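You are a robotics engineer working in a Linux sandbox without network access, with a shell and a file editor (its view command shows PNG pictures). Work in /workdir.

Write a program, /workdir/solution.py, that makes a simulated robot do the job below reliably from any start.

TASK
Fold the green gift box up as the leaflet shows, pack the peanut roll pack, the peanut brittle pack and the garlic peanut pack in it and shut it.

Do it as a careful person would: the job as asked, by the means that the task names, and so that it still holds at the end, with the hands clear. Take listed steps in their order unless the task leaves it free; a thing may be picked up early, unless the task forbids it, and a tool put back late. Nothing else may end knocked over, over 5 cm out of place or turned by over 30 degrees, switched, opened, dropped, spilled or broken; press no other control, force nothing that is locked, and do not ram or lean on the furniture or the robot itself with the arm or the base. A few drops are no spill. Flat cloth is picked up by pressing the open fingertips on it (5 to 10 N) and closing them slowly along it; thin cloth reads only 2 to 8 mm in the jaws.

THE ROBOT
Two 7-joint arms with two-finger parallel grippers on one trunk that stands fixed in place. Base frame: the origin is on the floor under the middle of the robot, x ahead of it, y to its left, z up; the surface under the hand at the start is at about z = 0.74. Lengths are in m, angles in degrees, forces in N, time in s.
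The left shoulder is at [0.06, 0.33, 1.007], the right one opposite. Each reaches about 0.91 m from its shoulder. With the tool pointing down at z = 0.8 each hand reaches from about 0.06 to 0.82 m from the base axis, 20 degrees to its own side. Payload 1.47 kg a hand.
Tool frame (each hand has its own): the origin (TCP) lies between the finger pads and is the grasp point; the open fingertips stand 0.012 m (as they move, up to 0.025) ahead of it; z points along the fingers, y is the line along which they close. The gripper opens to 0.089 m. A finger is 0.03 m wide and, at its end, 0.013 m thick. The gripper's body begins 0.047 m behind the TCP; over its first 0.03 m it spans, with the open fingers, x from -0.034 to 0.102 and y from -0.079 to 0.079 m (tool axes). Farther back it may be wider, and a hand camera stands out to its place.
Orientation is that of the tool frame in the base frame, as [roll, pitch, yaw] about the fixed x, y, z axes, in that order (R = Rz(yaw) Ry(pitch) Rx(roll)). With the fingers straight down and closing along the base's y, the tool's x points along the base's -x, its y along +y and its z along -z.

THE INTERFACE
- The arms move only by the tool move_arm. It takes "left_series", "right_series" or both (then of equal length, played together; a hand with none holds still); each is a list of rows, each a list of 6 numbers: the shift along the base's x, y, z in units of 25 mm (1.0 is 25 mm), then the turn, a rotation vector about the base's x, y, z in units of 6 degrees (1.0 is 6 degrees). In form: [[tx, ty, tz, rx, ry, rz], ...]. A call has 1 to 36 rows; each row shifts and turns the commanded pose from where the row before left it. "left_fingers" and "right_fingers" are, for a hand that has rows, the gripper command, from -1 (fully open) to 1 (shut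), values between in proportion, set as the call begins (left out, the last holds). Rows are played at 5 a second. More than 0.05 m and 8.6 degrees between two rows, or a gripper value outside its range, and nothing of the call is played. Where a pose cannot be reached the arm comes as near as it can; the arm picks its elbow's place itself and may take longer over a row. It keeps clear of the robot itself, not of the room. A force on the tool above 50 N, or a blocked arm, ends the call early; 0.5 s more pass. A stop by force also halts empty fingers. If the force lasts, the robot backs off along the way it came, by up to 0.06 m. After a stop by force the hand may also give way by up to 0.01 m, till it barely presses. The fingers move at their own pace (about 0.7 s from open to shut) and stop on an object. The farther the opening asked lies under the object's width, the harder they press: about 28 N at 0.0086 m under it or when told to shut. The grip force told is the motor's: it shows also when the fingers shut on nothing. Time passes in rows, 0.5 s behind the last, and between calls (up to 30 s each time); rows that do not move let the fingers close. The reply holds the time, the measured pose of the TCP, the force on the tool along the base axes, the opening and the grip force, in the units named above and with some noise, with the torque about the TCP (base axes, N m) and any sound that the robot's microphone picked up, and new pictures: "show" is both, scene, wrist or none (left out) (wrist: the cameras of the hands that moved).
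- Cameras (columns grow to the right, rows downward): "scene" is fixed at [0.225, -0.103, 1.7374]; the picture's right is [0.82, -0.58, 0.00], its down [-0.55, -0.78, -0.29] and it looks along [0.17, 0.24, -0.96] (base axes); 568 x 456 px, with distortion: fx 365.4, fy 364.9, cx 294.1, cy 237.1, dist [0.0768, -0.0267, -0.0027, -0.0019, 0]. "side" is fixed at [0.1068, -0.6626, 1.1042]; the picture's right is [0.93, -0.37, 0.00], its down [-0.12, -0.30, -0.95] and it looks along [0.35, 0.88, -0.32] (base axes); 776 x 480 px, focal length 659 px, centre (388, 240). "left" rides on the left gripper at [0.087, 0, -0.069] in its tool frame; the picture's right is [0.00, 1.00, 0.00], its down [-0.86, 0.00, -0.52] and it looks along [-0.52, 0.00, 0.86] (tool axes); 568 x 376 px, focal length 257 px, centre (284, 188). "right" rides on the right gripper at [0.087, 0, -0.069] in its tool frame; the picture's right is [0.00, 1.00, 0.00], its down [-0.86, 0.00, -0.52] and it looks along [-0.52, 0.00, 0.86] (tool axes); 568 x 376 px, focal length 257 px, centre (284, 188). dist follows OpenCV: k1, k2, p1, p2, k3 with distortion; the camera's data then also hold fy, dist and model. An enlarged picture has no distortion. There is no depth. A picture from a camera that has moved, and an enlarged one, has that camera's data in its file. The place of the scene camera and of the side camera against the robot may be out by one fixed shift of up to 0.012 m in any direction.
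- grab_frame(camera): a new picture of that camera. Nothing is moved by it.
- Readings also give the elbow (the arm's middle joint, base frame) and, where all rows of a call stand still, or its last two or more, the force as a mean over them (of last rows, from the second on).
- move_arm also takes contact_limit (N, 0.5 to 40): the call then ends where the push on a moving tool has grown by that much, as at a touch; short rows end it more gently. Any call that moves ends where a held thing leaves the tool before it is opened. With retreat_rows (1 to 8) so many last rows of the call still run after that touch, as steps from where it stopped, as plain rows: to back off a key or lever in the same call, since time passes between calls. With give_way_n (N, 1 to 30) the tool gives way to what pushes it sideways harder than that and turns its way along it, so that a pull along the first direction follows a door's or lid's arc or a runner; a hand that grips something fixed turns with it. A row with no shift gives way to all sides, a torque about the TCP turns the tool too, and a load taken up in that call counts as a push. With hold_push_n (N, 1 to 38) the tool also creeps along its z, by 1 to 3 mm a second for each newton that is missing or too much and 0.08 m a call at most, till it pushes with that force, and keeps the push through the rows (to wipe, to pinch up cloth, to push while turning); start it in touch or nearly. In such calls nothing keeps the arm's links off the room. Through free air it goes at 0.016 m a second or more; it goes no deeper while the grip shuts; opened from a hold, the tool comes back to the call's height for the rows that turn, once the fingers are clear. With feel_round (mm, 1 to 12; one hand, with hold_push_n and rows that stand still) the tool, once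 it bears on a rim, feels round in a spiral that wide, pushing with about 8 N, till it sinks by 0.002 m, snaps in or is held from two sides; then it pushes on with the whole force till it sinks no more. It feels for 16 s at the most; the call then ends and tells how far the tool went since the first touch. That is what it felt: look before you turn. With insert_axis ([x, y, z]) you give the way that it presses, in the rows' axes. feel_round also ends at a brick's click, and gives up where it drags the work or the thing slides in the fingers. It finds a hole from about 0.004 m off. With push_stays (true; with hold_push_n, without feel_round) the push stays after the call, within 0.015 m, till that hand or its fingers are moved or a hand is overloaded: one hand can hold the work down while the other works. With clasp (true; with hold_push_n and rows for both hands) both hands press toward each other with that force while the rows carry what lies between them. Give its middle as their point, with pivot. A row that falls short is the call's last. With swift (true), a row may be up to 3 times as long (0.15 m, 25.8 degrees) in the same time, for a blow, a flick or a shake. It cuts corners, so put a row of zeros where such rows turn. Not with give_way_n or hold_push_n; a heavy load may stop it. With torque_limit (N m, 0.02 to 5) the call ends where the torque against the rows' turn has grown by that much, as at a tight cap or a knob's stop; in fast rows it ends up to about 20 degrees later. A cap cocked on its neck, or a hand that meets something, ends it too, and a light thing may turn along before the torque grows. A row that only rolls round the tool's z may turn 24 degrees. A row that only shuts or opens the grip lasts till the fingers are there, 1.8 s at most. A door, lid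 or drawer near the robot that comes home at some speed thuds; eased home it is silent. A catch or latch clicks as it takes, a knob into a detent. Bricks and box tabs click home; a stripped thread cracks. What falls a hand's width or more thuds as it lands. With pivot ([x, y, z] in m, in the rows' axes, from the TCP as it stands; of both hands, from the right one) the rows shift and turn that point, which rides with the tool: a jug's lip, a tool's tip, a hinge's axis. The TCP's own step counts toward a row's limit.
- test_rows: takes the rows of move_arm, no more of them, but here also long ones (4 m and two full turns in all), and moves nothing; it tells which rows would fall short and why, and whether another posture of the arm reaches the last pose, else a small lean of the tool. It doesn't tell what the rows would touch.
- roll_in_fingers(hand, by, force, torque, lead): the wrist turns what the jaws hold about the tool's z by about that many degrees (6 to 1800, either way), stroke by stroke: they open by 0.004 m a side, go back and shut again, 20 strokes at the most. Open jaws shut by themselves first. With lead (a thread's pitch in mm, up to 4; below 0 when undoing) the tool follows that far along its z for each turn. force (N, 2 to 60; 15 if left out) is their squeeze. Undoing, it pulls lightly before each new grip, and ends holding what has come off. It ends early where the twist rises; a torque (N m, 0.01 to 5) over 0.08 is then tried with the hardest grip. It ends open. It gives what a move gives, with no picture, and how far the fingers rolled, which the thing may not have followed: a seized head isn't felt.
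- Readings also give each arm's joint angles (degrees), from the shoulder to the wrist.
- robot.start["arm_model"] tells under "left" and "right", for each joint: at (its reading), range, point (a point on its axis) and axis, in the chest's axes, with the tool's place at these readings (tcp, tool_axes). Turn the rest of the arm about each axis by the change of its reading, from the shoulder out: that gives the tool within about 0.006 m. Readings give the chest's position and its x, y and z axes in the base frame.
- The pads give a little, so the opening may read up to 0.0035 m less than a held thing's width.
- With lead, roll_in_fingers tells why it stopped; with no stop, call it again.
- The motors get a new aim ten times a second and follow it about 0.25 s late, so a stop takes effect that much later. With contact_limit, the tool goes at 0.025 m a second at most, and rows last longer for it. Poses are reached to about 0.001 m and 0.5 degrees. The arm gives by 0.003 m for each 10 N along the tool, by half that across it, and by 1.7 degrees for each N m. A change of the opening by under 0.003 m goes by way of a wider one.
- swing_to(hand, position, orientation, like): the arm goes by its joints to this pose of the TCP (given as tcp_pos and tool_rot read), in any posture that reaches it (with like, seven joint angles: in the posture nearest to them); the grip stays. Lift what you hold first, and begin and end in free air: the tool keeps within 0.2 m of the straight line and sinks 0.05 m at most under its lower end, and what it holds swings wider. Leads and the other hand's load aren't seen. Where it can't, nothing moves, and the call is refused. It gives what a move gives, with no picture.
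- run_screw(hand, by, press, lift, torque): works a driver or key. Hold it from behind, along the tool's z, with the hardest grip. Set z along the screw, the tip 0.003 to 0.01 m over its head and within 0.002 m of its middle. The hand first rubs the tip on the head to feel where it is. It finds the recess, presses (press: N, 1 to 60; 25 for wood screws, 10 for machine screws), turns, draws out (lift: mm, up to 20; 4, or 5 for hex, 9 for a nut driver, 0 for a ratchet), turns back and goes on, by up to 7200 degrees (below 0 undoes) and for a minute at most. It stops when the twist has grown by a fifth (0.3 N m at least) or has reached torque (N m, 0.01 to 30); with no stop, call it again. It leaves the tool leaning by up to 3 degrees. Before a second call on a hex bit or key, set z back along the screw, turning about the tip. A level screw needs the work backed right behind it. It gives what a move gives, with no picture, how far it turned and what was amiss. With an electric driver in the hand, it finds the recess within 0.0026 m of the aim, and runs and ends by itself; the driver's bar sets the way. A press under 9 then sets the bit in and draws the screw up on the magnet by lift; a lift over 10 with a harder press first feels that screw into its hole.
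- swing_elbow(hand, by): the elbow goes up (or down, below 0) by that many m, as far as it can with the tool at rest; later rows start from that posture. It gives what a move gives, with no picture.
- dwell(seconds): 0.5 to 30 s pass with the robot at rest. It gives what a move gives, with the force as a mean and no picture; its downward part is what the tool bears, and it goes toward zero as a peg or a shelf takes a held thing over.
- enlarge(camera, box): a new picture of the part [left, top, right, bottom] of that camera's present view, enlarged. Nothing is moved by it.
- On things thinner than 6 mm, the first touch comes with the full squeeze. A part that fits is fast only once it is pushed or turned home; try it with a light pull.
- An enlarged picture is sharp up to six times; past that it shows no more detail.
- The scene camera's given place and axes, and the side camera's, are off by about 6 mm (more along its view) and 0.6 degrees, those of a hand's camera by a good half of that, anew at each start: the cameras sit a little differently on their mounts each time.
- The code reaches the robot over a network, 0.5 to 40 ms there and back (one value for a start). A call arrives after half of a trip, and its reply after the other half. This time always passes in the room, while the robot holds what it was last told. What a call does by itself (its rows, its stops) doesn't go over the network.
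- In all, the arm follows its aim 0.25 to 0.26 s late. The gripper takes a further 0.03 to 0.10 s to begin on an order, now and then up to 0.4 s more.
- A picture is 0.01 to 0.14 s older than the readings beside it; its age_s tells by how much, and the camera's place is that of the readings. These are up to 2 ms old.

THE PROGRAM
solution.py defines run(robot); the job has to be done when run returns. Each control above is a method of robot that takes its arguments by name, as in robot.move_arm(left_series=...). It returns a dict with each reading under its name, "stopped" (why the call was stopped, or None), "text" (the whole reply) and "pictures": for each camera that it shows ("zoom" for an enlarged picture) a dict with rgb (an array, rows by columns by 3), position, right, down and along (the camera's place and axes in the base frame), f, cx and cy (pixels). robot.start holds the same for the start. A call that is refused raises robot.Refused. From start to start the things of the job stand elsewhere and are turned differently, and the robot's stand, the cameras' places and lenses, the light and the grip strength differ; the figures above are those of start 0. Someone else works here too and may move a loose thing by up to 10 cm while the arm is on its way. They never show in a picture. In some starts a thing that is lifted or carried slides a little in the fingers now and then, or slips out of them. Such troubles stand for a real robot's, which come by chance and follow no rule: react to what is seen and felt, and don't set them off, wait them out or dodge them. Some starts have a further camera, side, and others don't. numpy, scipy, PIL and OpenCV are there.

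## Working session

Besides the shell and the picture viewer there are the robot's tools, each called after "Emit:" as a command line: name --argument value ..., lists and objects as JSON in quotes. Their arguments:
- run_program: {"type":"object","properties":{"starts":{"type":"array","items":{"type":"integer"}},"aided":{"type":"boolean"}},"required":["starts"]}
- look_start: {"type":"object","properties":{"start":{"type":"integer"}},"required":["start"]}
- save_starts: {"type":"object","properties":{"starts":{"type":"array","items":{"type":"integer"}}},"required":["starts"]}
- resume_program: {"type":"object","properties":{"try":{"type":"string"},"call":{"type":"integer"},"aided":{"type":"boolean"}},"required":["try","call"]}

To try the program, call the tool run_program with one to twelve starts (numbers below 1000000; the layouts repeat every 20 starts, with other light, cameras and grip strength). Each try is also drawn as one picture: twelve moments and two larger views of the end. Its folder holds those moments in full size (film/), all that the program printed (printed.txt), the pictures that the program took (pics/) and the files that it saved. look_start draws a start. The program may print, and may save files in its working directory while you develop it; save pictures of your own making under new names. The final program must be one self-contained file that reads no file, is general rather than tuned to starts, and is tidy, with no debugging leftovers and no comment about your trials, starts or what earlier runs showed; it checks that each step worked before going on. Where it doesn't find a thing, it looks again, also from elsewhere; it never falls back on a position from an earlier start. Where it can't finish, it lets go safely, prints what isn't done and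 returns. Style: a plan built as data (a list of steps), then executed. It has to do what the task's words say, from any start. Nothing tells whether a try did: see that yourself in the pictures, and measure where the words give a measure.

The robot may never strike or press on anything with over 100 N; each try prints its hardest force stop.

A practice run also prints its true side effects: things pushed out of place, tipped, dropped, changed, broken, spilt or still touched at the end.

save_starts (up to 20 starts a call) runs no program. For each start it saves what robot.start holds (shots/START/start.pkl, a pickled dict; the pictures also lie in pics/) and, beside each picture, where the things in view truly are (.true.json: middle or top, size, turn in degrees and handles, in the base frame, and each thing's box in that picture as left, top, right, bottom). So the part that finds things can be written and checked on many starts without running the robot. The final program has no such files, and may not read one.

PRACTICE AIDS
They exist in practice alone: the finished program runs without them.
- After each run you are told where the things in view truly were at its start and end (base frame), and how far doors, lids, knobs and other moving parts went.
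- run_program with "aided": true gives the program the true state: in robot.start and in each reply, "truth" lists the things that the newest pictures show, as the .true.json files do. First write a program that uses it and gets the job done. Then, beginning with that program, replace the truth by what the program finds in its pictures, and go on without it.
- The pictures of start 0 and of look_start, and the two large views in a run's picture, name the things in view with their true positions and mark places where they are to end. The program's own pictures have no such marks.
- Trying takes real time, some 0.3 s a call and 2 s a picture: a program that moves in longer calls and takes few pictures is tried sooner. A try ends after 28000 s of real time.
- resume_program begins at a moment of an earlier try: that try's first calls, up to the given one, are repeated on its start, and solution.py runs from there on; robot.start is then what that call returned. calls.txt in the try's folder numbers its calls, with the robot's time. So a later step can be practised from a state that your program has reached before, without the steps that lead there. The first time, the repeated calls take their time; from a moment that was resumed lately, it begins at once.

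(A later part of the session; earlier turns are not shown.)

Emit:
run_program --starts '[2000,2002,2004,2007,2010,2012,2015,2019]'

```text
start 2000: the program ran to its end; ended at 1150 s after 517 calls; force stops 0; side effects: none; picture: runs/083_start2000/film.png
truly, at the start (base frame, m): green gift box middle [0.473, 0.224, 0.741], turned 19.0 degrees; peanut roll pack middle [0.395, -0.055, 0.754], turned -162.0 degrees; green gift box inside top [0.472, 0.228, 0.742], turned 19.0 degrees; peanut brittle pack middle [0.417, -0.134, 0.754], turned -165.0 degrees; garlic peanut pack middle [0.439, -0.213, 0.754], turned -168.0 degrees; snack tray middle [0.417, -0.134, 0.746], turned -164.0 degrees; green gift box left back ear middle [0.338, 0.262, 0.741], turned to 0.0 degrees (shut 90.0, open 0.0); green gift box left outer wall middle [0.358, 0.184, 0.741], turned to -0.0 degrees (shut 90.0, open 0.0); green gift box back wall middle [0.446, 0.301, 0.741], turned to -0.0 degrees (shut 90.0, open 0.0); green gift box left wall top middle [0.329, 0.173, 0.741], turned to 0.0 degrees (shut 90.0, open 0.0); green gift box left inner wall middle [0.3, 0.163, 0.741], turned to 0.0 degrees (shut 90.0, open 0.0); green gift box left front ear middle [0.392, 0.11, 0.741], turned to -0.0 degrees (shut 90.0, open 0.0); green gift box left lid wing middle [0.318, 0.344, 0.741], turned to 0.0 degrees (shut 90.0, open 0.0); green gift box front wall middle [0.5, 0.147, 0.741], turned to 0.0 degrees (shut 90.0, open 0.0); green gift box lid middle [0.419, 0.378, 0.741], turned to -0.0 degrees (shut 90.0, open 0.0); green gift box right back ear middle [0.554, 0.338, 0.741], turned to 0.0 degrees (shut 90.0, open 0.0)
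truly, at the end (base frame, m): green gift box middle [0.491, 0.147, 0.741], turned -84.0 degrees; peanut roll pack middle [0.491, 0.202, 0.752], turned 5.0 degrees; green gift box inside top [0.495, 0.147, 0.742], turned -84.0 degrees; peanut brittle pack middle [0.497, 0.161, 0.752], turned 5.0 degrees; garlic peanut pack middle [0.499, 0.1, 0.752], turned 3.0 degrees; green gift box left wall top middle [0.482, 0.238, 0.798], turned to 86.5 degrees (shut 90.0, open 0.0); green gift box right wall top middle [0.5, 0.056, 0.798], turned to 84.6 degrees (shut 90.0, open 0.0); green gift box left back ear middle [0.512, 0.24, 0.768], turned to 89.5 degrees (shut 90.0, open 0.0); green gift box left lid wing middle [0.483, 0.231, 0.775], turned to 91.2 degrees (shut 90.0, open 0.0); green gift box lid middle [0.492, 0.147, 0.796], turned to 92.1 degrees (shut 90.0, open 0.0); green gift box left inner wall middle [0.482, 0.235, 0.77], turned to 92.7 degrees (shut 90.0, open 0.0); green gift box left outer wall middle [0.482, 0.24, 0.77], turned to 89.5 degrees (shut 90.0, open 0.0); green gift box front wall middle [0.438, 0.142, 0.769], turned to 90.4 degrees (shut 90.0, open 0.0); green gift box tuck flap middle [0.44, 0.142, 0.769], turned to 87.4 degrees (shut 90.0, open 0.0); green gift box right front ear middle [0.47, 0.053, 0.768], turned to 89.5 degrees (shut 90.0, open 0.0); green gift box right lid wing middle [0.5, 0.063, 0.775], turned to 91.2 degrees (shut 90.0, open 0.0)
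truly, parts that move: green gift box left back ear turns from 90 (shut) to 0 (open) degrees: 0 at the start, -13.6 to 150.2 on the way, 89.5 at the end; green gift box left outer wall turns from 90 (shut) to 0 (open) degrees: -0 at the start, -0.1 to 92.9 on the way, 89.5 at the end; green gift box back wall turns from 90 (shut) to 0 (open) degrees: -0 at the start, -0.1 to 151.4 on the way, 90.1 at the end; green gift box left wall top turns from 90 (shut) to 0 (open) degrees: 0 at the start, -3 to 88.1 on the way, 86.5 at the end; green gift box left inner wall turns from 90 (shut) to 0 (open) degrees: 0 at the start, 0 to 138.8 on the way, 92.7 at the end; green gift box left front ear turns from 90 (shut) to 0 (open) degrees: -0 at the start, -9.9 to 149.6 on the way, 89.5 at the end; green gift box left lid wing turns from 90 (shut) to 0 (open) degrees: 0 at the start, -0.8 to 153.9 on the way, 91.2 at the end; green gift box front wall turns from 90 (shut) to 0 (open) degrees: 0 at the start, 0 to 148.9 on the way, 90.4 at the end
The box is folded, packed and shut.

start 2002: the program ran to its end; ended at 1158 s after 534 calls; force stops 0; side effects: none; picture: runs/083_start2002/film.png
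truly, at the start (base frame, m): green gift box middle [0.407, 0.302, 0.741], turned -94.0 degrees; peanut roll pack middle [0.55, -0.041, 0.754], turned 136.0 degrees; green gift box inside top [0.411, 0.302, 0.742], turned -94.0 degrees; peanut brittle pack middle [0.492, -0.099, 0.754], turned 133.0 degrees; garlic peanut pack middle [0.433, -0.156, 0.754], turned 130.0 degrees; green gift box lid middle [0.569, 0.289, 0.741], turned to -0.0 degrees (shut 90.0, open 0.0); green gift box left lid wing middle [0.579, 0.395, 0.741], turned to 0.0 degrees (shut 90.0, open 0.0); green gift box back wall middle [0.489, 0.296, 0.741], turned to -0.0 degrees (shut 90.0, open 0.0); green gift box left back ear middle [0.496, 0.41, 0.741], turned to 0.0 degrees (shut 90.0, open 0.0); green gift box tuck flap middle [0.647, 0.284, 0.741], turned to -0.0 degrees (shut 90.0, open 0.0); green gift box left outer wall middle [0.416, 0.424, 0.741], turned to -0.0 degrees (shut 90.0, open 0.0); green gift box right lid wing middle [0.562, 0.183, 0.741], turned to 0.0 degrees (shut 90.0, open 0.0); green gift box right back ear middle [0.478, 0.182, 0.741], turned to 0.0 degrees (shut 90.0, open 0.0); green gift box left wall top middle [0.418, 0.454, 0.741], turned to 0.0 degrees (shut 90.0, open 0.0); snack tray middle [0.492, -0.099, 0.746], turned 134.0 degrees; green gift box left inner wall middle [0.421, 0.484, 0.741], turned to 0.0 degrees (shut 90.0, open 0.0)
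truly, at the end (base frame, m): green gift box middle [0.493, 0.14, 0.741], turned -80.0 degrees; peanut roll pack middle [0.493, 0.197, 0.752], turned -172.0 degrees; green gift box inside top [0.496, 0.141, 0.742], turned -80.0 degrees; peanut brittle pack middle [0.497, 0.157, 0.752], turned -172.0 degrees; garlic peanut pack middle [0.509, 0.097, 0.752], turned -171.0 degrees; green gift box left wall top middle [0.477, 0.23, 0.798], turned to 86.6 degrees (shut 90.0, open 0.0); green gift box right wall top middle [0.508, 0.05, 0.798], turned to 84.7 degrees (shut 90.0, open 0.0); green gift box left back ear middle [0.507, 0.235, 0.768], turned to 89.5 degrees (shut 90.0, open 0.0); green gift box left lid wing middle [0.478, 0.224, 0.775], turned to 90.0 degrees (shut 90.0, open 0.0); green gift box lid middle [0.493, 0.14, 0.796], turned to 91.6 degrees (shut 90.0, open 0.0); green gift box left inner wall middle [0.478, 0.227, 0.77], turned to 92.6 degrees (shut 90.0, open 0.0); green gift box left outer wall middle [0.477, 0.232, 0.77], turned to 89.5 degrees (shut 90.0, open 0.0); green gift box front wall middle [0.44, 0.131, 0.769], turned to 89.9 degrees (shut 90.0, open 0.0); green gift box tuck flap middle [0.442, 0.131, 0.768], turned to 87.9 degrees (shut 90.0, open 0.0); green gift box right front ear middle [0.478, 0.045, 0.768], turned to 89.5 degrees (shut 90.0, open 0.0); green gift box back wall middle [0.545, 0.149, 0.77], turned to 90.6 degrees (shut 90.0, open 0.0)
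truly, parts that move: green gift box lid turns from 90 (shut) to 0 (open) degrees: -0 at the start, -55 to 96.1 on the way, 91.6 at the end; green gift box left lid wing turns from 90 (shut) to 0 (open) degrees: 0 at the start, -0.4 to 150.8 on the way, 90 at the end; green gift box back wall turns from 90 (shut) to 0 (open) degrees: -0 at the start, -0 to 151 on the way, 90.6 at the end; green gift box left back ear turns from 90 (shut) to 0 (open) degrees: 0 at the start, -13.3 to 153.1 on the way, 89.5 at the end; green gift box tuck flap turns from 90 (shut) to 0 (open) degrees: -0 at the start, -34.5 to 133.8 on the way, 87.9 at the end; green gift box left outer wall turns from 90 (shut) to 0 (open) degrees: -0 at the start, -0.1 to 92.7 on the way, 89.5 at the end; green gift box right lid wing turns from 90 (shut) to 0 (open) degrees: 0 at the start, 0 to 148.2 on the way, 88.3 at the end; green gift box right back ear turns from 90 (shut) to 0 (open) degrees: 0 at the start, -13.3 to 148.1 on the way, 89.5 at the end
The box is folded, packed and shut.

start 2004: the program ran to its end; ended at 1113 s after 516 calls; force stops 0; side effects: none; picture: runs/083_start2004/film.png
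truly, at the start (base frame, m): green gift box middle [0.463, 0.094, 0.741], turned -110.0 degrees; peanut roll pack middle [0.532, -0.246, 0.754], turned 95.0 degrees; green gift box inside top [0.467, 0.092, 0.742], turned -110.0 degrees; peanut brittle pack middle [0.45, -0.25, 0.754], turned 92.0 degrees; garlic peanut pack middle [0.368, -0.255, 0.754], turned 89.0 degrees; snack tray middle [0.45, -0.25, 0.746], turned 93.0 degrees; green gift box front wall middle [0.386, 0.122, 0.741], turned to 0.0 degrees (shut 90.0, open 0.0); green gift box right front ear middle [0.348, 0.014, 0.741], turned to -0.0 degrees (shut 90.0, open 0.0); green gift box right outer wall middle [0.421, -0.021, 0.741], turned to -0.0 degrees (shut 90.0, open 0.0); green gift box right inner wall middle [0.4, -0.079, 0.741], turned to 0.0 degrees (shut 90.0, open 0.0); green gift box right wall top middle [0.41, -0.05, 0.741], turned to 0.0 degrees (shut 90.0, open 0.0); green gift box left front ear middle [0.426, 0.228, 0.741], turned to -0.0 degrees (shut 90.0, open 0.0); green gift box right lid wing middle [0.581, -0.063, 0.741], turned to 0.0 degrees (shut 90.0, open 0.0); green gift box back wall middle [0.54, 0.065, 0.741], turned to -0.0 degrees (shut 90.0, open 0.0); green gift box right back ear middle [0.499, -0.041, 0.741], turned to 0.0 degrees (shut 90.0, open 0.0); green gift box left outer wall middle [0.505, 0.208, 0.741], turned to -0.0 degrees (shut 90.0, open 0.0)
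truly, at the end (base frame, m): green gift box middle [0.468, 0.052, 0.741], turned -82.0 degrees; peanut roll pack middle [0.462, 0.102, 0.752], turned -174.0 degrees; green gift box inside top [0.472, 0.053, 0.742], turned -82.0 degrees; peanut brittle pack middle [0.467, 0.06, 0.752], turned -173.0 degrees; garlic peanut pack middle [0.481, 0.003, 0.752], turned -172.0 degrees; green gift box left wall top middle [0.455, 0.142, 0.798], turned to 86.3 degrees (shut 90.0, open 0.0); green gift box right wall top middle [0.481, -0.038, 0.798], turned to 84.9 degrees (shut 90.0, open 0.0); green gift box left back ear middle [0.485, 0.146, 0.768], turned to 89.5 degrees (shut 90.0, open 0.0); green gift box left lid wing middle [0.456, 0.135, 0.775], turned to 92.0 degrees (shut 90.0, open 0.0); green gift box lid middle [0.469, 0.052, 0.796], turned to 91.8 degrees (shut 90.0, open 0.0); green gift box left inner wall middle [0.456, 0.139, 0.77], turned to 93.0 degrees (shut 90.0, open 0.0); green gift box left outer wall middle [0.455, 0.145, 0.77], turned to 89.5 degrees (shut 90.0, open 0.0); green gift box front wall middle [0.415, 0.044, 0.769], turned to 90.2 degrees (shut 90.0, open 0.0); green gift box tuck flap middle [0.417, 0.045, 0.769], turned to 87.7 degrees (shut 90.0, open 0.0); green gift box right front ear middle [0.451, -0.042, 0.768], turned to 89.5 degrees (shut 90.0, open 0.0); green gift box back wall middle [0.521, 0.06, 0.77], turned to 90.3 degrees (shut 90.0, open 0.0)
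truly, parts that move: green gift box front wall turns from 90 (shut) to 0 (open) degrees: 0 at the start, 0 to 148.3 on the way, 90.2 at the end; green gift box right front ear turns from 90 (shut) to 0 (open) degrees: -0 at the start, -8.8 to 159.5 on the way, 89.5 at the end; green gift box right outer wall turns from 90 (shut) to 0 (open) degrees: -0 at the start, -1.6 to 90.4 on the way, 89.5 at the end; green gift box right inner wall turns from 90 (shut) to 0 (open) degrees: 0 at the start, 0 to 139 on the way, 94.9 at the end; green gift box right wall top turns from 90 (shut) to 0 (open) degrees: 0 at the start, -2.9 to 88 on the way, 84.9 at the end; green gift box left front ear turns from 90 (shut) to 0 (open) degrees: -0 at the start, -8.8 to 150.7 on the way, 89.4 at the end; green gift box right lid wing turns from 90 (shut) to 0 (open) degrees: 0 at the start, 0 to 150.9 on the way, 88.8 at the end; green gift box back wall turns from 90 (shut) to 0 (open) degrees: -0 at the start, -0.1 to 149.2 on the way, 90.3 at the end
The box is folded, packed and shut.

start 2007: the program ran to its end; ended at 1164 s after 539 calls; force stops 0; side effects: none; picture: runs/083_start2007/film.png
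truly, at the start (base frame, m): green gift box middle [0.406, 0.18, 0.741], turned -23.0 degrees; peanut roll pack middle [0.347, -0.233, 0.754], turned -42.0 degrees; green gift box inside top [0.407, 0.183, 0.742], turned -23.0 degrees; peanut brittle pack middle [0.405, -0.175, 0.754], turned -45.0 degrees; garlic peanut pack middle [0.462, -0.116, 0.754], turned -48.0 degrees; snack tray middle [0.405, -0.175, 0.746], turned -44.0 degrees; green gift box back wall middle [0.437, 0.255, 0.741], turned to -0.0 degrees (shut 90.0, open 0.0); green gift box left back ear middle [0.331, 0.298, 0.741], turned to 0.0 degrees (shut 90.0, open 0.0); green gift box left outer wall middle [0.293, 0.226, 0.741], turned to -0.0 degrees (shut 90.0, open 0.0); green gift box front wall middle [0.374, 0.104, 0.741], turned to 0.0 degrees (shut 90.0, open 0.0); green gift box lid middle [0.468, 0.33, 0.741], turned to -0.0 degrees (shut 90.0, open 0.0); green gift box right back ear middle [0.542, 0.21, 0.741], turned to 0.0 degrees (shut 90.0, open 0.0); green gift box left wall top middle [0.265, 0.238, 0.741], turned to 0.0 degrees (shut 90.0, open 0.0); green gift box right outer wall middle [0.518, 0.133, 0.741], turned to -0.0 degrees (shut 90.0, open 0.0); green gift box left lid wing middle [0.371, 0.372, 0.741], turned to 0.0 degrees (shut 90.0, open 0.0); green gift box left front ear middle [0.269, 0.149, 0.741], turned to -0.0 degrees (shut 90.0, open 0.0)
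truly, at the end (base frame, m): green gift box middle [0.482, 0.108, 0.741], turned -78.0 degrees; peanut roll pack middle [0.477, 0.166, 0.752], turned -169.0 degrees; green gift box inside top [0.485, 0.108, 0.742], turned -78.0 degrees; peanut brittle pack middle [0.481, 0.126, 0.752], turned -169.0 degrees; garlic peanut pack middle [0.496, 0.063, 0.752], turned 9.0 degrees; green gift box left wall top middle [0.463, 0.197, 0.798], turned to 86.0 degrees (shut 90.0, open 0.0); green gift box right wall top middle [0.5, 0.018, 0.798], turned to 84.7 degrees (shut 90.0, open 0.0); green gift box left back ear middle [0.492, 0.203, 0.768], turned to 89.5 degrees (shut 90.0, open 0.0); green gift box lid middle [0.483, 0.108, 0.796], turned to 92.2 degrees (shut 90.0, open 0.0); green gift box left lid wing middle [0.464, 0.191, 0.775], turned to 89.7 degrees (shut 90.0, open 0.0); gift box leaflet middle [0.761, 0.247, 0.873], turned -86.0 degrees; green gift box front wall middle [0.429, 0.097, 0.769], turned to 90.5 degrees (shut 90.0, open 0.0); green gift box left inner wall middle [0.463, 0.194, 0.77], turned to 93.3 degrees (shut 90.0, open 0.0); green gift box left outer wall middle [0.462, 0.199, 0.77], turned to 89.5 degrees (shut 90.0, open 0.0); green gift box tuck flap middle [0.431, 0.097, 0.768], turned to 87.3 degrees (shut 90.0, open 0.0); green gift box back wall middle [0.534, 0.119, 0.77], turned to 90.0 degrees (shut 90.0, open 0.0)
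truly, parts that move: green gift box back wall turns from 90 (shut) to 0 (open) degrees: -0 at the start, -0.1 to 149.9 on the way, 90 at the end; green gift box left back ear turns from 90 (shut) to 0 (open) degrees: 0 at the start, -11.7 to 149.5 on the way, 89.5 at the end; green gift box left outer wall turns from 90 (shut) to 0 (open) degrees: -0 at the start, -0.1 to 93.1 on the way, 89.5 at the end; green gift box front wall turns from 90 (shut) to 0 (open) degrees: 0 at the start, 0 to 148.7 on the way, 90.5 at the end; green gift box lid turns from 90 (shut) to 0 (open) degrees: -0 at the start, -55.8 to 95.1 on the way, 92.2 at the end; green gift box right back ear turns from 90 (shut) to 0 (open) degrees: 0 at the start, -11.7 to 151.8 on the way, 89.5 at the end; green gift box left wall top turns from 90 (shut) to 0 (open) degrees: 0 at the start, -2.9 to 87.6 on the way, 86 at the end; green gift box right outer wall turns from 90 (shut) to 0 (open) degrees: -0 at the start, -0.5 to 90.4 on the way, 89.6 at the end
The box is folded, packed and shut.

start 2010: the program ran to its end; ended at 1101 s after 504 calls; force stops 0; side effects: none; picture: runs/083_start2010/film.png
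truly, at the start (base frame, m): green gift box middle [0.4, 0.122, 0.741], turned -27.0 degrees; peanut roll pack middle [0.387, -0.169, 0.754], turned -125.0 degrees; green gift box inside top [0.402, 0.126, 0.742], turned -27.0 degrees; peanut brittle pack middle [0.452, -0.219, 0.754], turned -128.0 degrees; garlic peanut pack middle [0.517, -0.269, 0.754], turned -131.0 degrees; green gift box back wall middle [0.437, 0.196, 0.741], turned to -0.0 degrees (shut 90.0, open 0.0); green gift box lid middle [0.474, 0.268, 0.741], turned to -0.0 degrees (shut 90.0, open 0.0); green gift box right back ear middle [0.539, 0.142, 0.741], turned to 0.0 degrees (shut 90.0, open 0.0); green gift box left back ear middle [0.335, 0.246, 0.741], turned to 0.0 degrees (shut 90.0, open 0.0); green gift box right outer wall middle [0.509, 0.067, 0.741], turned to -0.0 degrees (shut 90.0, open 0.0); green gift box front wall middle [0.363, 0.049, 0.741], turned to 0.0 degrees (shut 90.0, open 0.0); green gift box left outer wall middle [0.291, 0.177, 0.741], turned to -0.0 degrees (shut 90.0, open 0.0); green gift box right lid wing middle [0.569, 0.221, 0.741], turned to 0.0 degrees (shut 90.0, open 0.0); green gift box left lid wing middle [0.38, 0.317, 0.741], turned to 0.0 degrees (shut 90.0, open 0.0); green gift box right wall top middle [0.537, 0.053, 0.741], turned to 0.0 degrees (shut 90.0, open 0.0); green gift box left wall top middle [0.264, 0.191, 0.741], turned to 0.0 degrees (shut 90.0, open 0.0)
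truly, at the end (base frame, m): green gift box middle [0.491, 0.024, 0.741], turned -84.0 degrees; peanut roll pack middle [0.491, 0.077, 0.752], turned 6.0 degrees; green gift box inside top [0.495, 0.024, 0.742], turned -84.0 degrees; peanut brittle pack middle [0.497, 0.036, 0.752], turned 6.0 degrees; garlic peanut pack middle [0.502, -0.023, 0.752], turned 5.0 degrees; green gift box left wall top middle [0.482, 0.115, 0.798], turned to 88.7 degrees (shut 90.0, open 0.0); green gift box right wall top middle [0.5, -0.067, 0.798], turned to 88.0 degrees (shut 90.0, open 0.0); green gift box left back ear middle [0.512, 0.117, 0.768], turned to 89.5 degrees (shut 90.0, open 0.0); green gift box left lid wing middle [0.483, 0.107, 0.775], turned to 92.7 degrees (shut 90.0, open 0.0); green gift box lid middle [0.492, 0.024, 0.796], turned to 91.8 degrees (shut 90.0, open 0.0); green gift box left outer wall middle [0.482, 0.117, 0.77], turned to 89.5 degrees (shut 90.0, open 0.0); green gift box left inner wall middle [0.482, 0.112, 0.77], turned to 90.6 degrees (shut 90.0, open 0.0); gift box leaflet middle [0.772, 0.197, 0.873], turned -91.0 degrees; green gift box front wall middle [0.438, 0.019, 0.769], turned to 90.1 degrees (shut 90.0, open 0.0); green gift box tuck flap middle [0.44, 0.019, 0.768], turned to 87.7 degrees (shut 90.0, open 0.0); green gift box right front ear middle [0.47, -0.07, 0.768], turned to 89.5 degrees (shut 90.0, open 0.0)
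truly, parts that move: green gift box back wall turns from 90 (shut) to 0 (open) degrees: -0 at the start, -0.2 to 151.7 on the way, 90.4 at the end; green gift box lid turns from 90 (shut) to 0 (open) degrees: -0 at the start, -55.1 to 94.4 on the way, 91.8 at the end; green gift box right back ear turns from 90 (shut) to 0 (open) degrees: 0 at the start, -18.1 to 151.6 on the way, 89.5 at the end; green gift box left back ear turns from 90 (shut) to 0 (open) degrees: 0 at the start, -18.1 to 148.7 on the way, 89.5 at the end; green gift box right outer wall turns from 90 (shut) to 0 (open) degrees: -0 at the start, -1 to 90.5 on the way, 89.5 at the end; green gift box front wall turns from 90 (shut) to 0 (open) degrees: 0 at the start, 0 to 148.7 on the way, 90.1 at the end; green gift box left outer wall turns from 90 (shut) to 0 (open) degrees: -0 at the start, -0.1 to 93 on the way, 89.5 at the end; green gift box right lid wing turns from 90 (shut) to 0 (open) degrees: 0 at the start, 0 to 151.6 on the way, 89.7 at the end
The box is folded, packed and shut.

start 2012: the program ran to its end; ended at 1163 s after 527 calls; force stops 0; side effects: none; picture: runs/083_start2012/film.png
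truly, at the start (base frame, m): green gift box middle [0.438, 0.211, 0.741], turned 27.0 degrees; peanut roll pack middle [0.51, -0.123, 0.754], turned 129.0 degrees; green gift box inside top [0.436, 0.214, 0.742], turned 27.0 degrees; peanut brittle pack middle [0.445, -0.172, 0.754], turned 126.0 degrees; garlic peanut pack middle [0.38, -0.222, 0.754], turned 123.0 degrees; green gift box back wall middle [0.4, 0.284, 0.741], turned to -0.0 degrees (shut 90.0, open 0.0); green gift box left back ear middle [0.3, 0.229, 0.741], turned to -0.0 degrees (shut 90.0, open 0.0); green gift box left outer wall middle [0.33, 0.155, 0.741], turned to -0.0 degrees (shut 90.0, open 0.0); green gift box front wall middle [0.476, 0.138, 0.741], turned to 0.0 degrees (shut 90.0, open 0.0); green gift box lid middle [0.363, 0.355, 0.741], turned to 0.0 degrees (shut 90.0, open 0.0); snack tray middle [0.445, -0.172, 0.746], turned 127.0 degrees; green gift box left wall top middle [0.303, 0.14, 0.741], turned to 0.0 degrees (shut 90.0, open 0.0); green gift box right back ear middle [0.503, 0.335, 0.741], turned to -0.0 degrees (shut 90.0, open 0.0); green gift box left lid wing middle [0.268, 0.308, 0.741], turned to -0.0 degrees (shut 90.0, open 0.0); green gift box left front ear middle [0.374, 0.087, 0.741], turned to -0.0 degrees (shut 90.0, open 0.0); green gift box right outer wall middle [0.547, 0.267, 0.741], turned to -0.0 degrees (shut 90.0, open 0.0)
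truly, at the end (base frame, m): green gift box middle [0.484, 0.117, 0.741], turned -77.0 degrees; peanut roll pack middle [0.479, 0.171, 0.752], turned -167.0 degrees; green gift box inside top [0.488, 0.117, 0.742], turned -77.0 degrees; peanut brittle pack middle [0.49, 0.132, 0.752], turned -168.0 degrees; garlic peanut pack middle [0.501, 0.072, 0.752], turned 14.0 degrees; green gift box left wall top middle [0.464, 0.206, 0.798], turned to 86.5 degrees (shut 90.0, open 0.0); green gift box right wall top middle [0.504, 0.028, 0.798], turned to 84.5 degrees (shut 90.0, open 0.0); green gift box left back ear middle [0.493, 0.212, 0.768], turned to 89.5 degrees (shut 90.0, open 0.0); green gift box lid middle [0.485, 0.117, 0.796], turned to 92.1 degrees (shut 90.0, open 0.0); green gift box left lid wing middle [0.466, 0.199, 0.775], turned to 90.4 degrees (shut 90.0, open 0.0); green gift box front wall middle [0.432, 0.105, 0.769], turned to 90.5 degrees (shut 90.0, open 0.0); green gift box tuck flap middle [0.434, 0.105, 0.769], turned to 87.3 degrees (shut 90.0, open 0.0); green gift box left inner wall middle [0.465, 0.203, 0.77], turned to 92.8 degrees (shut 90.0, open 0.0); green gift box left outer wall middle [0.463, 0.208, 0.77], turned to 89.5 degrees (shut 90.0, open 0.0); gift box leaflet middle [0.748, 0.346, 0.873], turned -93.0 degrees; green gift box back wall middle [0.536, 0.128, 0.77], turned to 90.0 degrees (shut 90.0, open 0.0)
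truly, parts that move: green gift box back wall turns from 90 (shut) to 0 (open) degrees: -0 at the start, -0 to 150 on the way, 90 at the end; green gift box left back ear turns from 90 (shut) to 0 (open) degrees: -0 at the start, -12 to 149.8 on the way, 89.5 at the end; green gift box left outer wall turns from 90 (shut) to 0 (open) degrees: -0 at the start, -0.1 to 92.9 on the way, 89.5 at the end; green gift box front wall turns from 90 (shut) to 0 (open) degrees: 0 at the start, 0 to 150.1 on the way, 90.5 at the end; green gift box lid turns from 90 (shut) to 0 (open) degrees: 0 at the start, -54.3 to 95.8 on the way, 92.1 at the end; green gift box left wall top turns from 90 (shut) to 0 (open) degrees: 0 at the start, -1.6 to 88.1 on the way, 86.5 at the end; green gift box right back ear turns from 90 (shut) to 0 (open) degrees: -0 at the start, -11.9 to 151.6 on the way, 89.4 at the end; green gift box left lid wing turns from 90 (shut) to 0 (open) degrees: -0 at the start, -1.2 to 151.7 on the way, 90.4 at the end
The box is folded, packed and shut.

start 2015: the program ran to its end; ended at 1116 s after 507 calls; force stops 0; side effects: none; picture: runs/083_start2015/film.png
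truly, at the start (base frame, m): green gift box middle [0.422, 0.135, 0.741], turned -35.0 degrees; peanut roll pack middle [0.562, -0.283, 0.754], turned 122.0 degrees; green gift box inside top [0.424, 0.138, 0.742], turned -35.0 degrees; peanut brittle pack middle [0.492, -0.325, 0.754], turned 119.0 degrees; garlic peanut pack middle [0.421, -0.366, 0.754], turned 116.0 degrees; snack tray middle [0.492, -0.325, 0.746], turned 120.0 degrees; green gift box back wall middle [0.469, 0.202, 0.741], turned to -0.0 degrees (shut 90.0, open 0.0); green gift box front wall middle [0.375, 0.068, 0.741], turned to 0.0 degrees (shut 90.0, open 0.0); green gift box right outer wall middle [0.522, 0.065, 0.741], turned to -0.0 degrees (shut 90.0, open 0.0); green gift box right back ear middle [0.562, 0.135, 0.741], turned to 0.0 degrees (shut 90.0, open 0.0); green gift box right front ear middle [0.469, 0.003, 0.741], turned to -0.0 degrees (shut 90.0, open 0.0); green gift box right wall top middle [0.547, 0.047, 0.741], turned to 0.0 degrees (shut 90.0, open 0.0); green gift box left outer wall middle [0.322, 0.205, 0.741], turned to -0.0 degrees (shut 90.0, open 0.0); green gift box left back ear middle [0.375, 0.266, 0.741], turned to 0.0 degrees (shut 90.0, open 0.0); green gift box lid middle [0.515, 0.268, 0.741], turned to -0.0 degrees (shut 90.0, open 0.0); green gift box left front ear middle [0.282, 0.135, 0.741], turned to -0.0 degrees (shut 90.0, open 0.0)
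truly, at the end (base frame, m): green gift box middle [0.486, 0.047, 0.741], turned -81.0 degrees; peanut roll pack middle [0.487, 0.106, 0.752], turned -171.0 degrees; green gift box inside top [0.49, 0.048, 0.742], turned -81.0 degrees; peanut brittle pack middle [0.494, 0.066, 0.752], turned -171.0 degrees; garlic peanut pack middle [0.503, 0.003, 0.752], turned 7.0 degrees; green gift box left wall top middle [0.472, 0.138, 0.798], turned to 86.4 degrees (shut 90.0, open 0.0); green gift box right wall top middle [0.5, -0.043, 0.798], turned to 84.5 degrees (shut 90.0, open 0.0); green gift box left back ear middle [0.502, 0.142, 0.768], turned to 89.5 degrees (shut 90.0, open 0.0); green gift box left lid wing middle [0.473, 0.132, 0.775], turned to 89.1 degrees (shut 90.0, open 0.0); green gift box lid middle [0.487, 0.048, 0.796], turned to 91.7 degrees (shut 90.0, open 0.0); green gift box left inner wall middle [0.473, 0.135, 0.77], turned to 92.8 degrees (shut 90.0, open 0.0); green gift box left outer wall middle [0.472, 0.14, 0.77], turned to 89.5 degrees (shut 90.0, open 0.0); green gift box front wall middle [0.433, 0.039, 0.769], turned to 90.3 degrees (shut 90.0, open 0.0); green gift box tuck flap middle [0.435, 0.039, 0.769], turned to 87.8 degrees (shut 90.0, open 0.0); green gift box right front ear middle [0.471, -0.047, 0.768], turned to 89.5 degrees (shut 90.0, open 0.0); green gift box back wall middle [0.539, 0.056, 0.77], turned to 90.2 degrees (shut 90.0, open 0.0)
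truly, parts that move: green gift box back wall turns from 90 (shut) to 0 (open) degrees: -0 at the start, -0.1 to 148.9 on the way, 90.2 at the end; green gift box front wall turns from 90 (shut) to 0 (open) degrees: 0 at the start, 0 to 148.7 on the way, 90.3 at the end; green gift box right outer wall turns from 90 (shut) to 0 (open) degrees: -0 at the start, -2.9 to 90.5 on the way, 89.5 at the end; green gift box right back ear turns from 90 (shut) to 0 (open) degrees: 0 at the start, -10.6 to 152.1 on the way, 89.4 at the end; green gift box right front ear turns from 90 (shut) to 0 (open) degrees: -0 at the start, -9.2 to 164.7 on the way, 89.5 at the end; green gift box right wall top turns from 90 (shut) to 0 (open) degrees: 0 at the start, -2.9 to 87.5 on the way, 84.5 at the end; green gift box left outer wall turns from 90 (shut) to 0 (open) degrees: -0 at the start, -0.2 to 93.4 on the way, 89.5 at the end; green gift box left back ear turns from 90 (shut) to 0 (open) degrees: 0 at the start, -10.6 to 154.3 on the way, 89.5 at the end
The box is folded, packed and shut.

start 2019: the program ran to its end; ended at 1121 s after 518 calls; force stops 0; side effects: none; picture: runs/083_start2019/film.png
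truly, at the start (base frame, m): green gift box middle [0.452, 0.217, 0.741], turned -35.0 degrees; peanut roll pack middle [0.449, -0.182, 0.754], turned -17.0 degrees; green gift box inside top [0.454, 0.22, 0.742], turned -35.0 degrees; peanut brittle pack middle [0.476, -0.105, 0.754], turned -20.0 degrees; garlic peanut pack middle [0.502, -0.027, 0.754], turned -23.0 degrees; snack tray middle [0.476, -0.105, 0.746], turned -19.0 degrees; green gift box back wall middle [0.499, 0.284, 0.741], turned to -0.0 degrees (shut 90.0, open 0.0); green gift box left outer wall middle [0.352, 0.286, 0.741], turned to -0.0 degrees (shut 90.0, open 0.0); green gift box left back ear middle [0.404, 0.348, 0.741], turned to 0.0 degrees (shut 90.0, open 0.0); green gift box left wall top middle [0.326, 0.303, 0.741], turned to 0.0 degrees (shut 90.0, open 0.0); green gift box front wall middle [0.406, 0.149, 0.741], turned to 0.0 degrees (shut 90.0, open 0.0); green gift box left front ear middle [0.312, 0.215, 0.741], turned to -0.0 degrees (shut 90.0, open 0.0); green gift box left inner wall middle [0.301, 0.321, 0.741], turned to 0.0 degrees (shut 90.0, open 0.0); green gift box lid middle [0.545, 0.351, 0.741], turned to -0.0 degrees (shut 90.0, open 0.0); green gift box left lid wing middle [0.458, 0.412, 0.741], turned to 0.0 degrees (shut 90.0, open 0.0); green gift box right front ear middle [0.501, 0.086, 0.741], turned to -0.0 degrees (shut 90.0, open 0.0)
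truly, at the end (base frame, m): green gift box middle [0.476, 0.156, 0.741], turned -84.0 degrees; peanut roll pack middle [0.478, 0.215, 0.752], turned -175.0 degrees; green gift box inside top [0.48, 0.157, 0.742], turned -84.0 degrees; peanut brittle pack middle [0.482, 0.175, 0.752], turned 5.0 degrees; garlic peanut pack middle [0.489, 0.111, 0.752], turned 6.0 degrees; green gift box left wall top middle [0.466, 0.247, 0.798], turned to 86.7 degrees (shut 90.0, open 0.0); green gift box right wall top middle [0.487, 0.066, 0.798], turned to 84.4 degrees (shut 90.0, open 0.0); green gift box left back ear middle [0.495, 0.25, 0.767], turned to 89.5 degrees (shut 90.0, open 0.0); green gift box left lid wing middle [0.466, 0.241, 0.775], turned to 89.0 degrees (shut 90.0, open 0.0); green gift box lid middle [0.476, 0.156, 0.796], turned to 91.0 degrees (shut 90.0, open 0.0); green gift box left inner wall middle [0.466, 0.244, 0.77], turned to 92.5 degrees (shut 90.0, open 0.0); green gift box left outer wall middle [0.466, 0.249, 0.77], turned to 89.5 degrees (shut 90.0, open 0.0); green gift box front wall middle [0.423, 0.15, 0.769], turned to 89.2 degrees (shut 90.0, open 0.0); green gift box tuck flap middle [0.425, 0.15, 0.768], turned to 88.5 degrees (shut 90.0, open 0.0); green gift box right front ear middle [0.456, 0.062, 0.768], turned to 89.5 degrees (shut 90.0, open 0.0); green gift box left front ear middle [0.436, 0.243, 0.768], turned to 89.5 degrees (shut 90.0, open 0.0)
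truly, parts that move: green gift box back wall turns from 90 (shut) to 0 (open) degrees: -0 at the start, -0.2 to 150.2 on the way, 91.2 at the end; green gift box left outer wall turns from 90 (shut) to 0 (open) degrees: -0 at the start, -0.1 to 93.1 on the way, 89.5 at the end; green gift box left back ear turns from 90 (shut) to 0 (open) degrees: 0 at the start, -12.1 to 145 on the way, 89.5 at the end; green gift box left wall top turns from 90 (shut) to 0 (open) degrees: 0 at the start, -3 to 88.4 on the way, 86.7 at the end; green gift box front wall turns from 90 (shut) to 0 (open) degrees: 0 at the start, 0 to 148.3 on the way, 89.2 at the end; green gift box left front ear turns from 90 (shut) to 0 (open) degrees: -0 at the start, -9 to 151 on the way, 89.5 at the end; green gift box left inner wall turns from 90 (shut) to 0 (open) degrees: 0 at the start, 0 to 139.6 on the way, 92.5 at the end; green gift box lid turns from 90 (shut) to 0 (open) degrees: -0 at the start, -55 to 93.3 on the way, 91 at the end
The box is folded, packed and shut.
```

```bash
cd /workdir; for d in runs/083_start*; do echo "== $d"; cat $d/printed.txt | tail -8; grep -ci "thud\|slid\|slip\|left the" $d/calls.txt; ls $d/film | tail -4; done; head -c 1500 runs/083_start2000/calls.txt; python3 -c "
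from PIL import Image
print(Image.open('runs/083_start2000/film.png').size)"
```

```text
== runs/083_start2000
The box is folded, packed and shut.
0
08_712s.png
09_834s.png
10_991s.png
11_1150s.png
== runs/083_start2002
The box is folded, packed and shut.
0
08_733s.png
09_861s.png
10_1008s.png
11_1158s.png
== runs/083_start2004
The box is folded, packed and shut.
0
08_708s.png
09_827s.png
10_975s.png
11_1113s.png
== runs/083_start2007
The box is folded, packed and shut.
0
08_718s.png
09_852s.png
10_1010s.png
11_1164s.png
== runs/083_start2010
The box is folded, packed and shut.
0
08_678s.png
09_793s.png
10_927s.png
11_1101s.png
== runs/083_start2012
The box is folded, packed and shut.
0
08_683s.png
09_845s.png
10_995s.png
11_1163s.png
== runs/083_start2015
The box is folded, packed and shut.
0
08_704s.png
09_827s.png
10_968s.png
11_1116s.png
== runs/083_start2019
The box is folded, packed and shut.
0
08_691s.png
09_808s.png
10_945s.png
11_1121s.png
1 4.0 s swing_to
2 7.8 s swing_to
3 8.6 s move_arm
4 8.6 s grab_frame
5 8.7 s grab_frame
6 9.7 s move_arm
7 12.9 s swing_to
8 16.8 s swing_to
9 16.9 s grab_frame
10 16.9 s grab_frame
11 22.1 s move_arm
12 23.9 s swing_to
13 28.8 s swing_to
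14 28.8 s grab_frame
15 28.9 s grab_frame
16 35.0 s swing_to
17 37.8 s swing_to
18 39.9 s move_arm
19 41.9 s move_arm
20 43.4 s swing_elbow
21 44.6 s move_arm
22 46.7 s move_arm
23 48.3 s move_arm
24 50.4 s move_arm
25 51.8 s move_arm
26 53.1 s move_arm
27 54.3 s move_arm
28 60.8 s move_arm
29 63.4 s move_arm
30 66.3 s move_arm
31 68.6 s move_arm
32 72.7 s swing_to
33 76.9 s swing_to
34 76.9 s grab_frame
35 77.0 s grab_frame
36 81.3 s swing_to
37 85.7 s swing_to
38 87.5 s move_arm
39 89.4 s move_arm
40 91.6 s move_arm
41 93.1 s move_arm
42 94.5 s move_arm
43 96.8 s move_arm
44 98.2 s move_arm
45 99.5 s move_arm
46 101.2 s move_arm
47 103.6 s move_arm
48 105.3 s move_arm
49 106.9 s move_arm
50 112.9 s move_arm
51 115.8 s move_arm
52 116.9 s move_arm
53 119.9 s move_arm
54 121.6 s move_arm
55 126.0 s swing_to
56 129.4 s swing_to
57 129.5 s grab_frame
58 129.6 s grab_frame
59 134.6 s swing_to
60 138.1 s swing_to
61 140.6 s move_arm
62 142.5 s move_arm
63 144.7 s move_arm
64 147.0 s move_arm
65 149.3 s move_arm
66 151.0 s move_arm
67 152.4 s move_arm
68 153.7 s move_arm
69 155.5 s move_arm
70 157.8 s move_arm
71 159.6 s move_arm
72 161.9 s move_arm
73 166.6 s move_arm
74 168.4 s move_arm
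75 169.7 s move_arm
76 173.4 s move_arm
77 175.8 s move_a(1280, 1000)
```

View /workdir/runs/083_start2000/film.png

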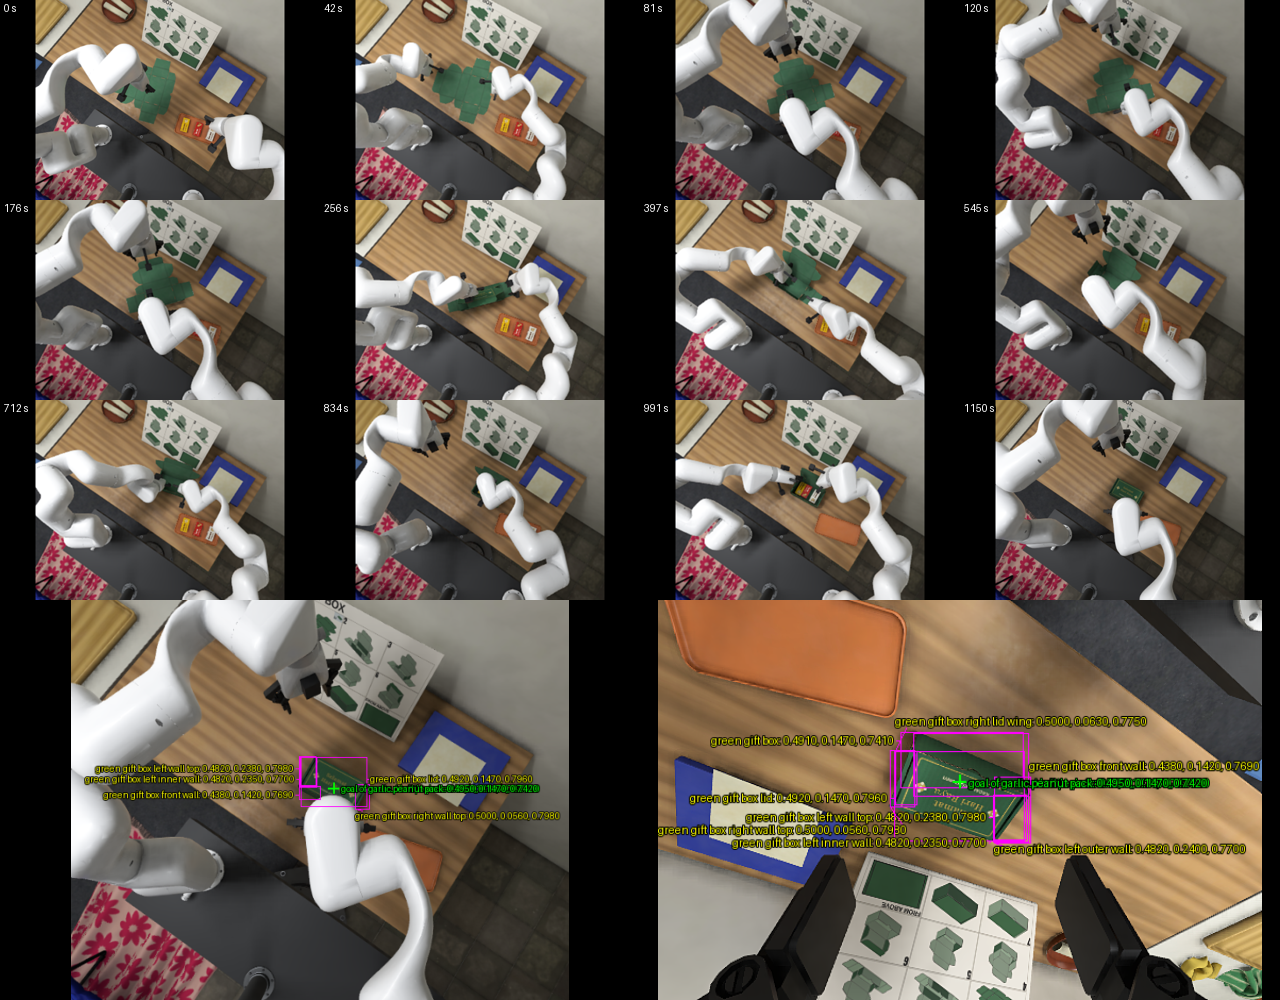

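```bash
cd /workdir; for d in runs/083_start*; do ls $d/pics | grep png | tail -3 | tr '\n' ' '; wc -l < $d/printed.txt; done
python3 - <<'E'
import glob
from PIL import Image, ImageDraw
ds=sorted(glob.glob('runs/083_start*'))
W,H=480,318
im=Image.new('RGB',(W*3,H*3))
for i,d in enumerate(ds):
    p=sorted([f for f in glob.glob(d+'/pics/*right.png')])[-1]
    a=Image.open(p).convert('RGB').resize((W,H))
    ImageDraw.Draw(a).text((4,4),d[-4:]+' '+p.split('/')[-1],fill=(255,255,0))
    im.paste(a,((i%3)*W,(i//3)*H))
im.save('v/end083.png')
E
```

```text
558_right.png 573_left.png 574_right.png 1
575_right.png 590_left.png 591_right.png 1
556_right.png 572_left.png 573_right.png 1
580_right.png 595_left.png 596_right.png 1
544_right.png 559_left.png 560_right.png 1
569_right.png 584_left.png 585_right.png 1
547_right.png 562_left.png 563_right.png 1
558_right.png 574_left.png 575_right.png 1
```

View /workdir/v/end083.png

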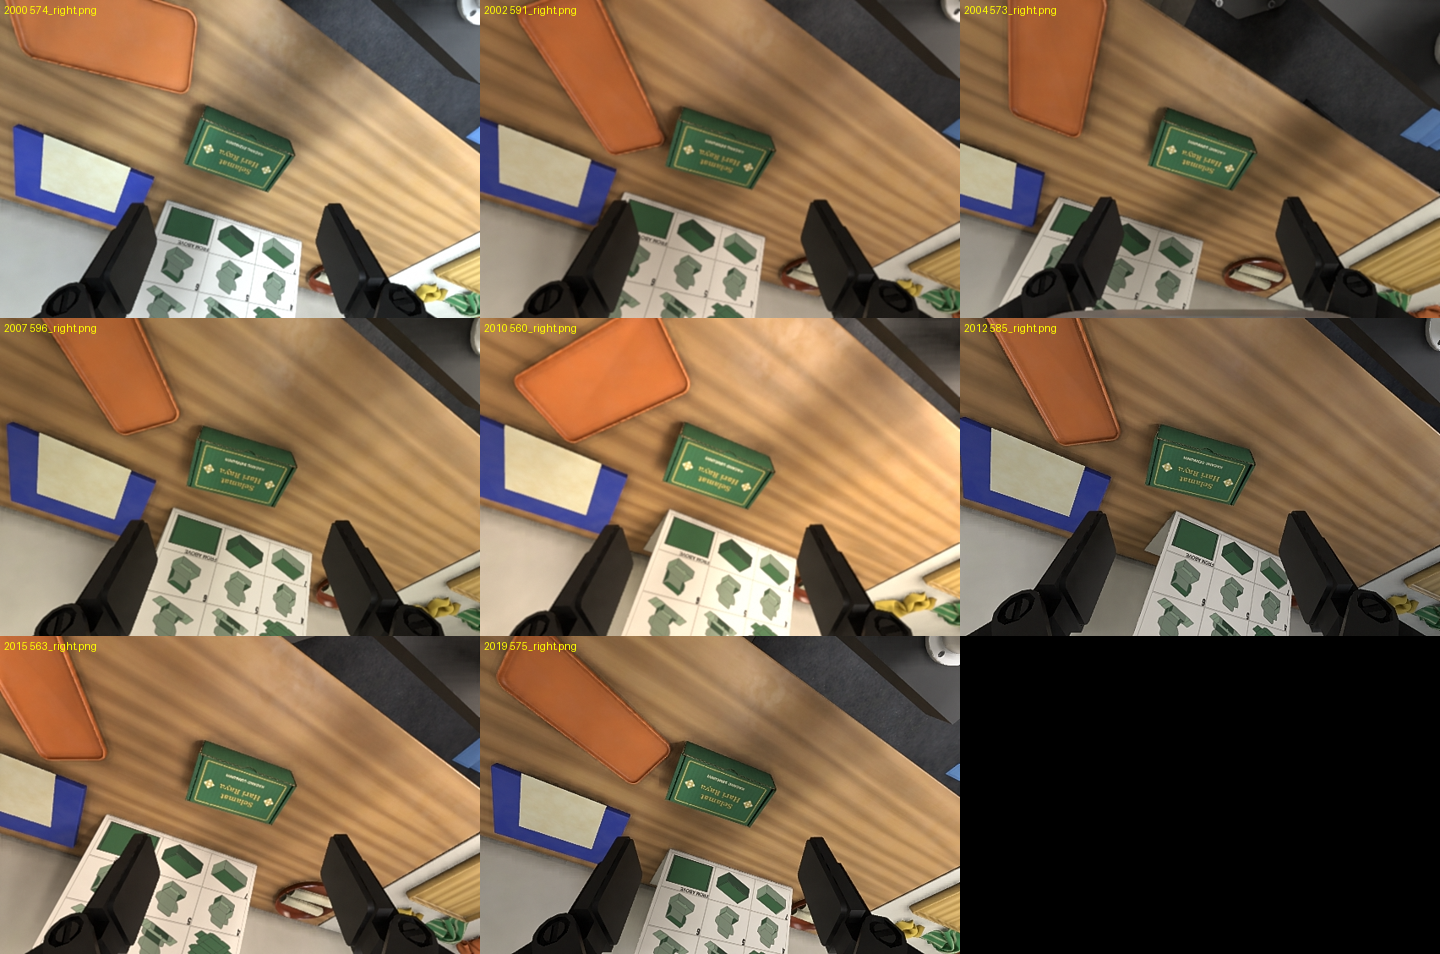

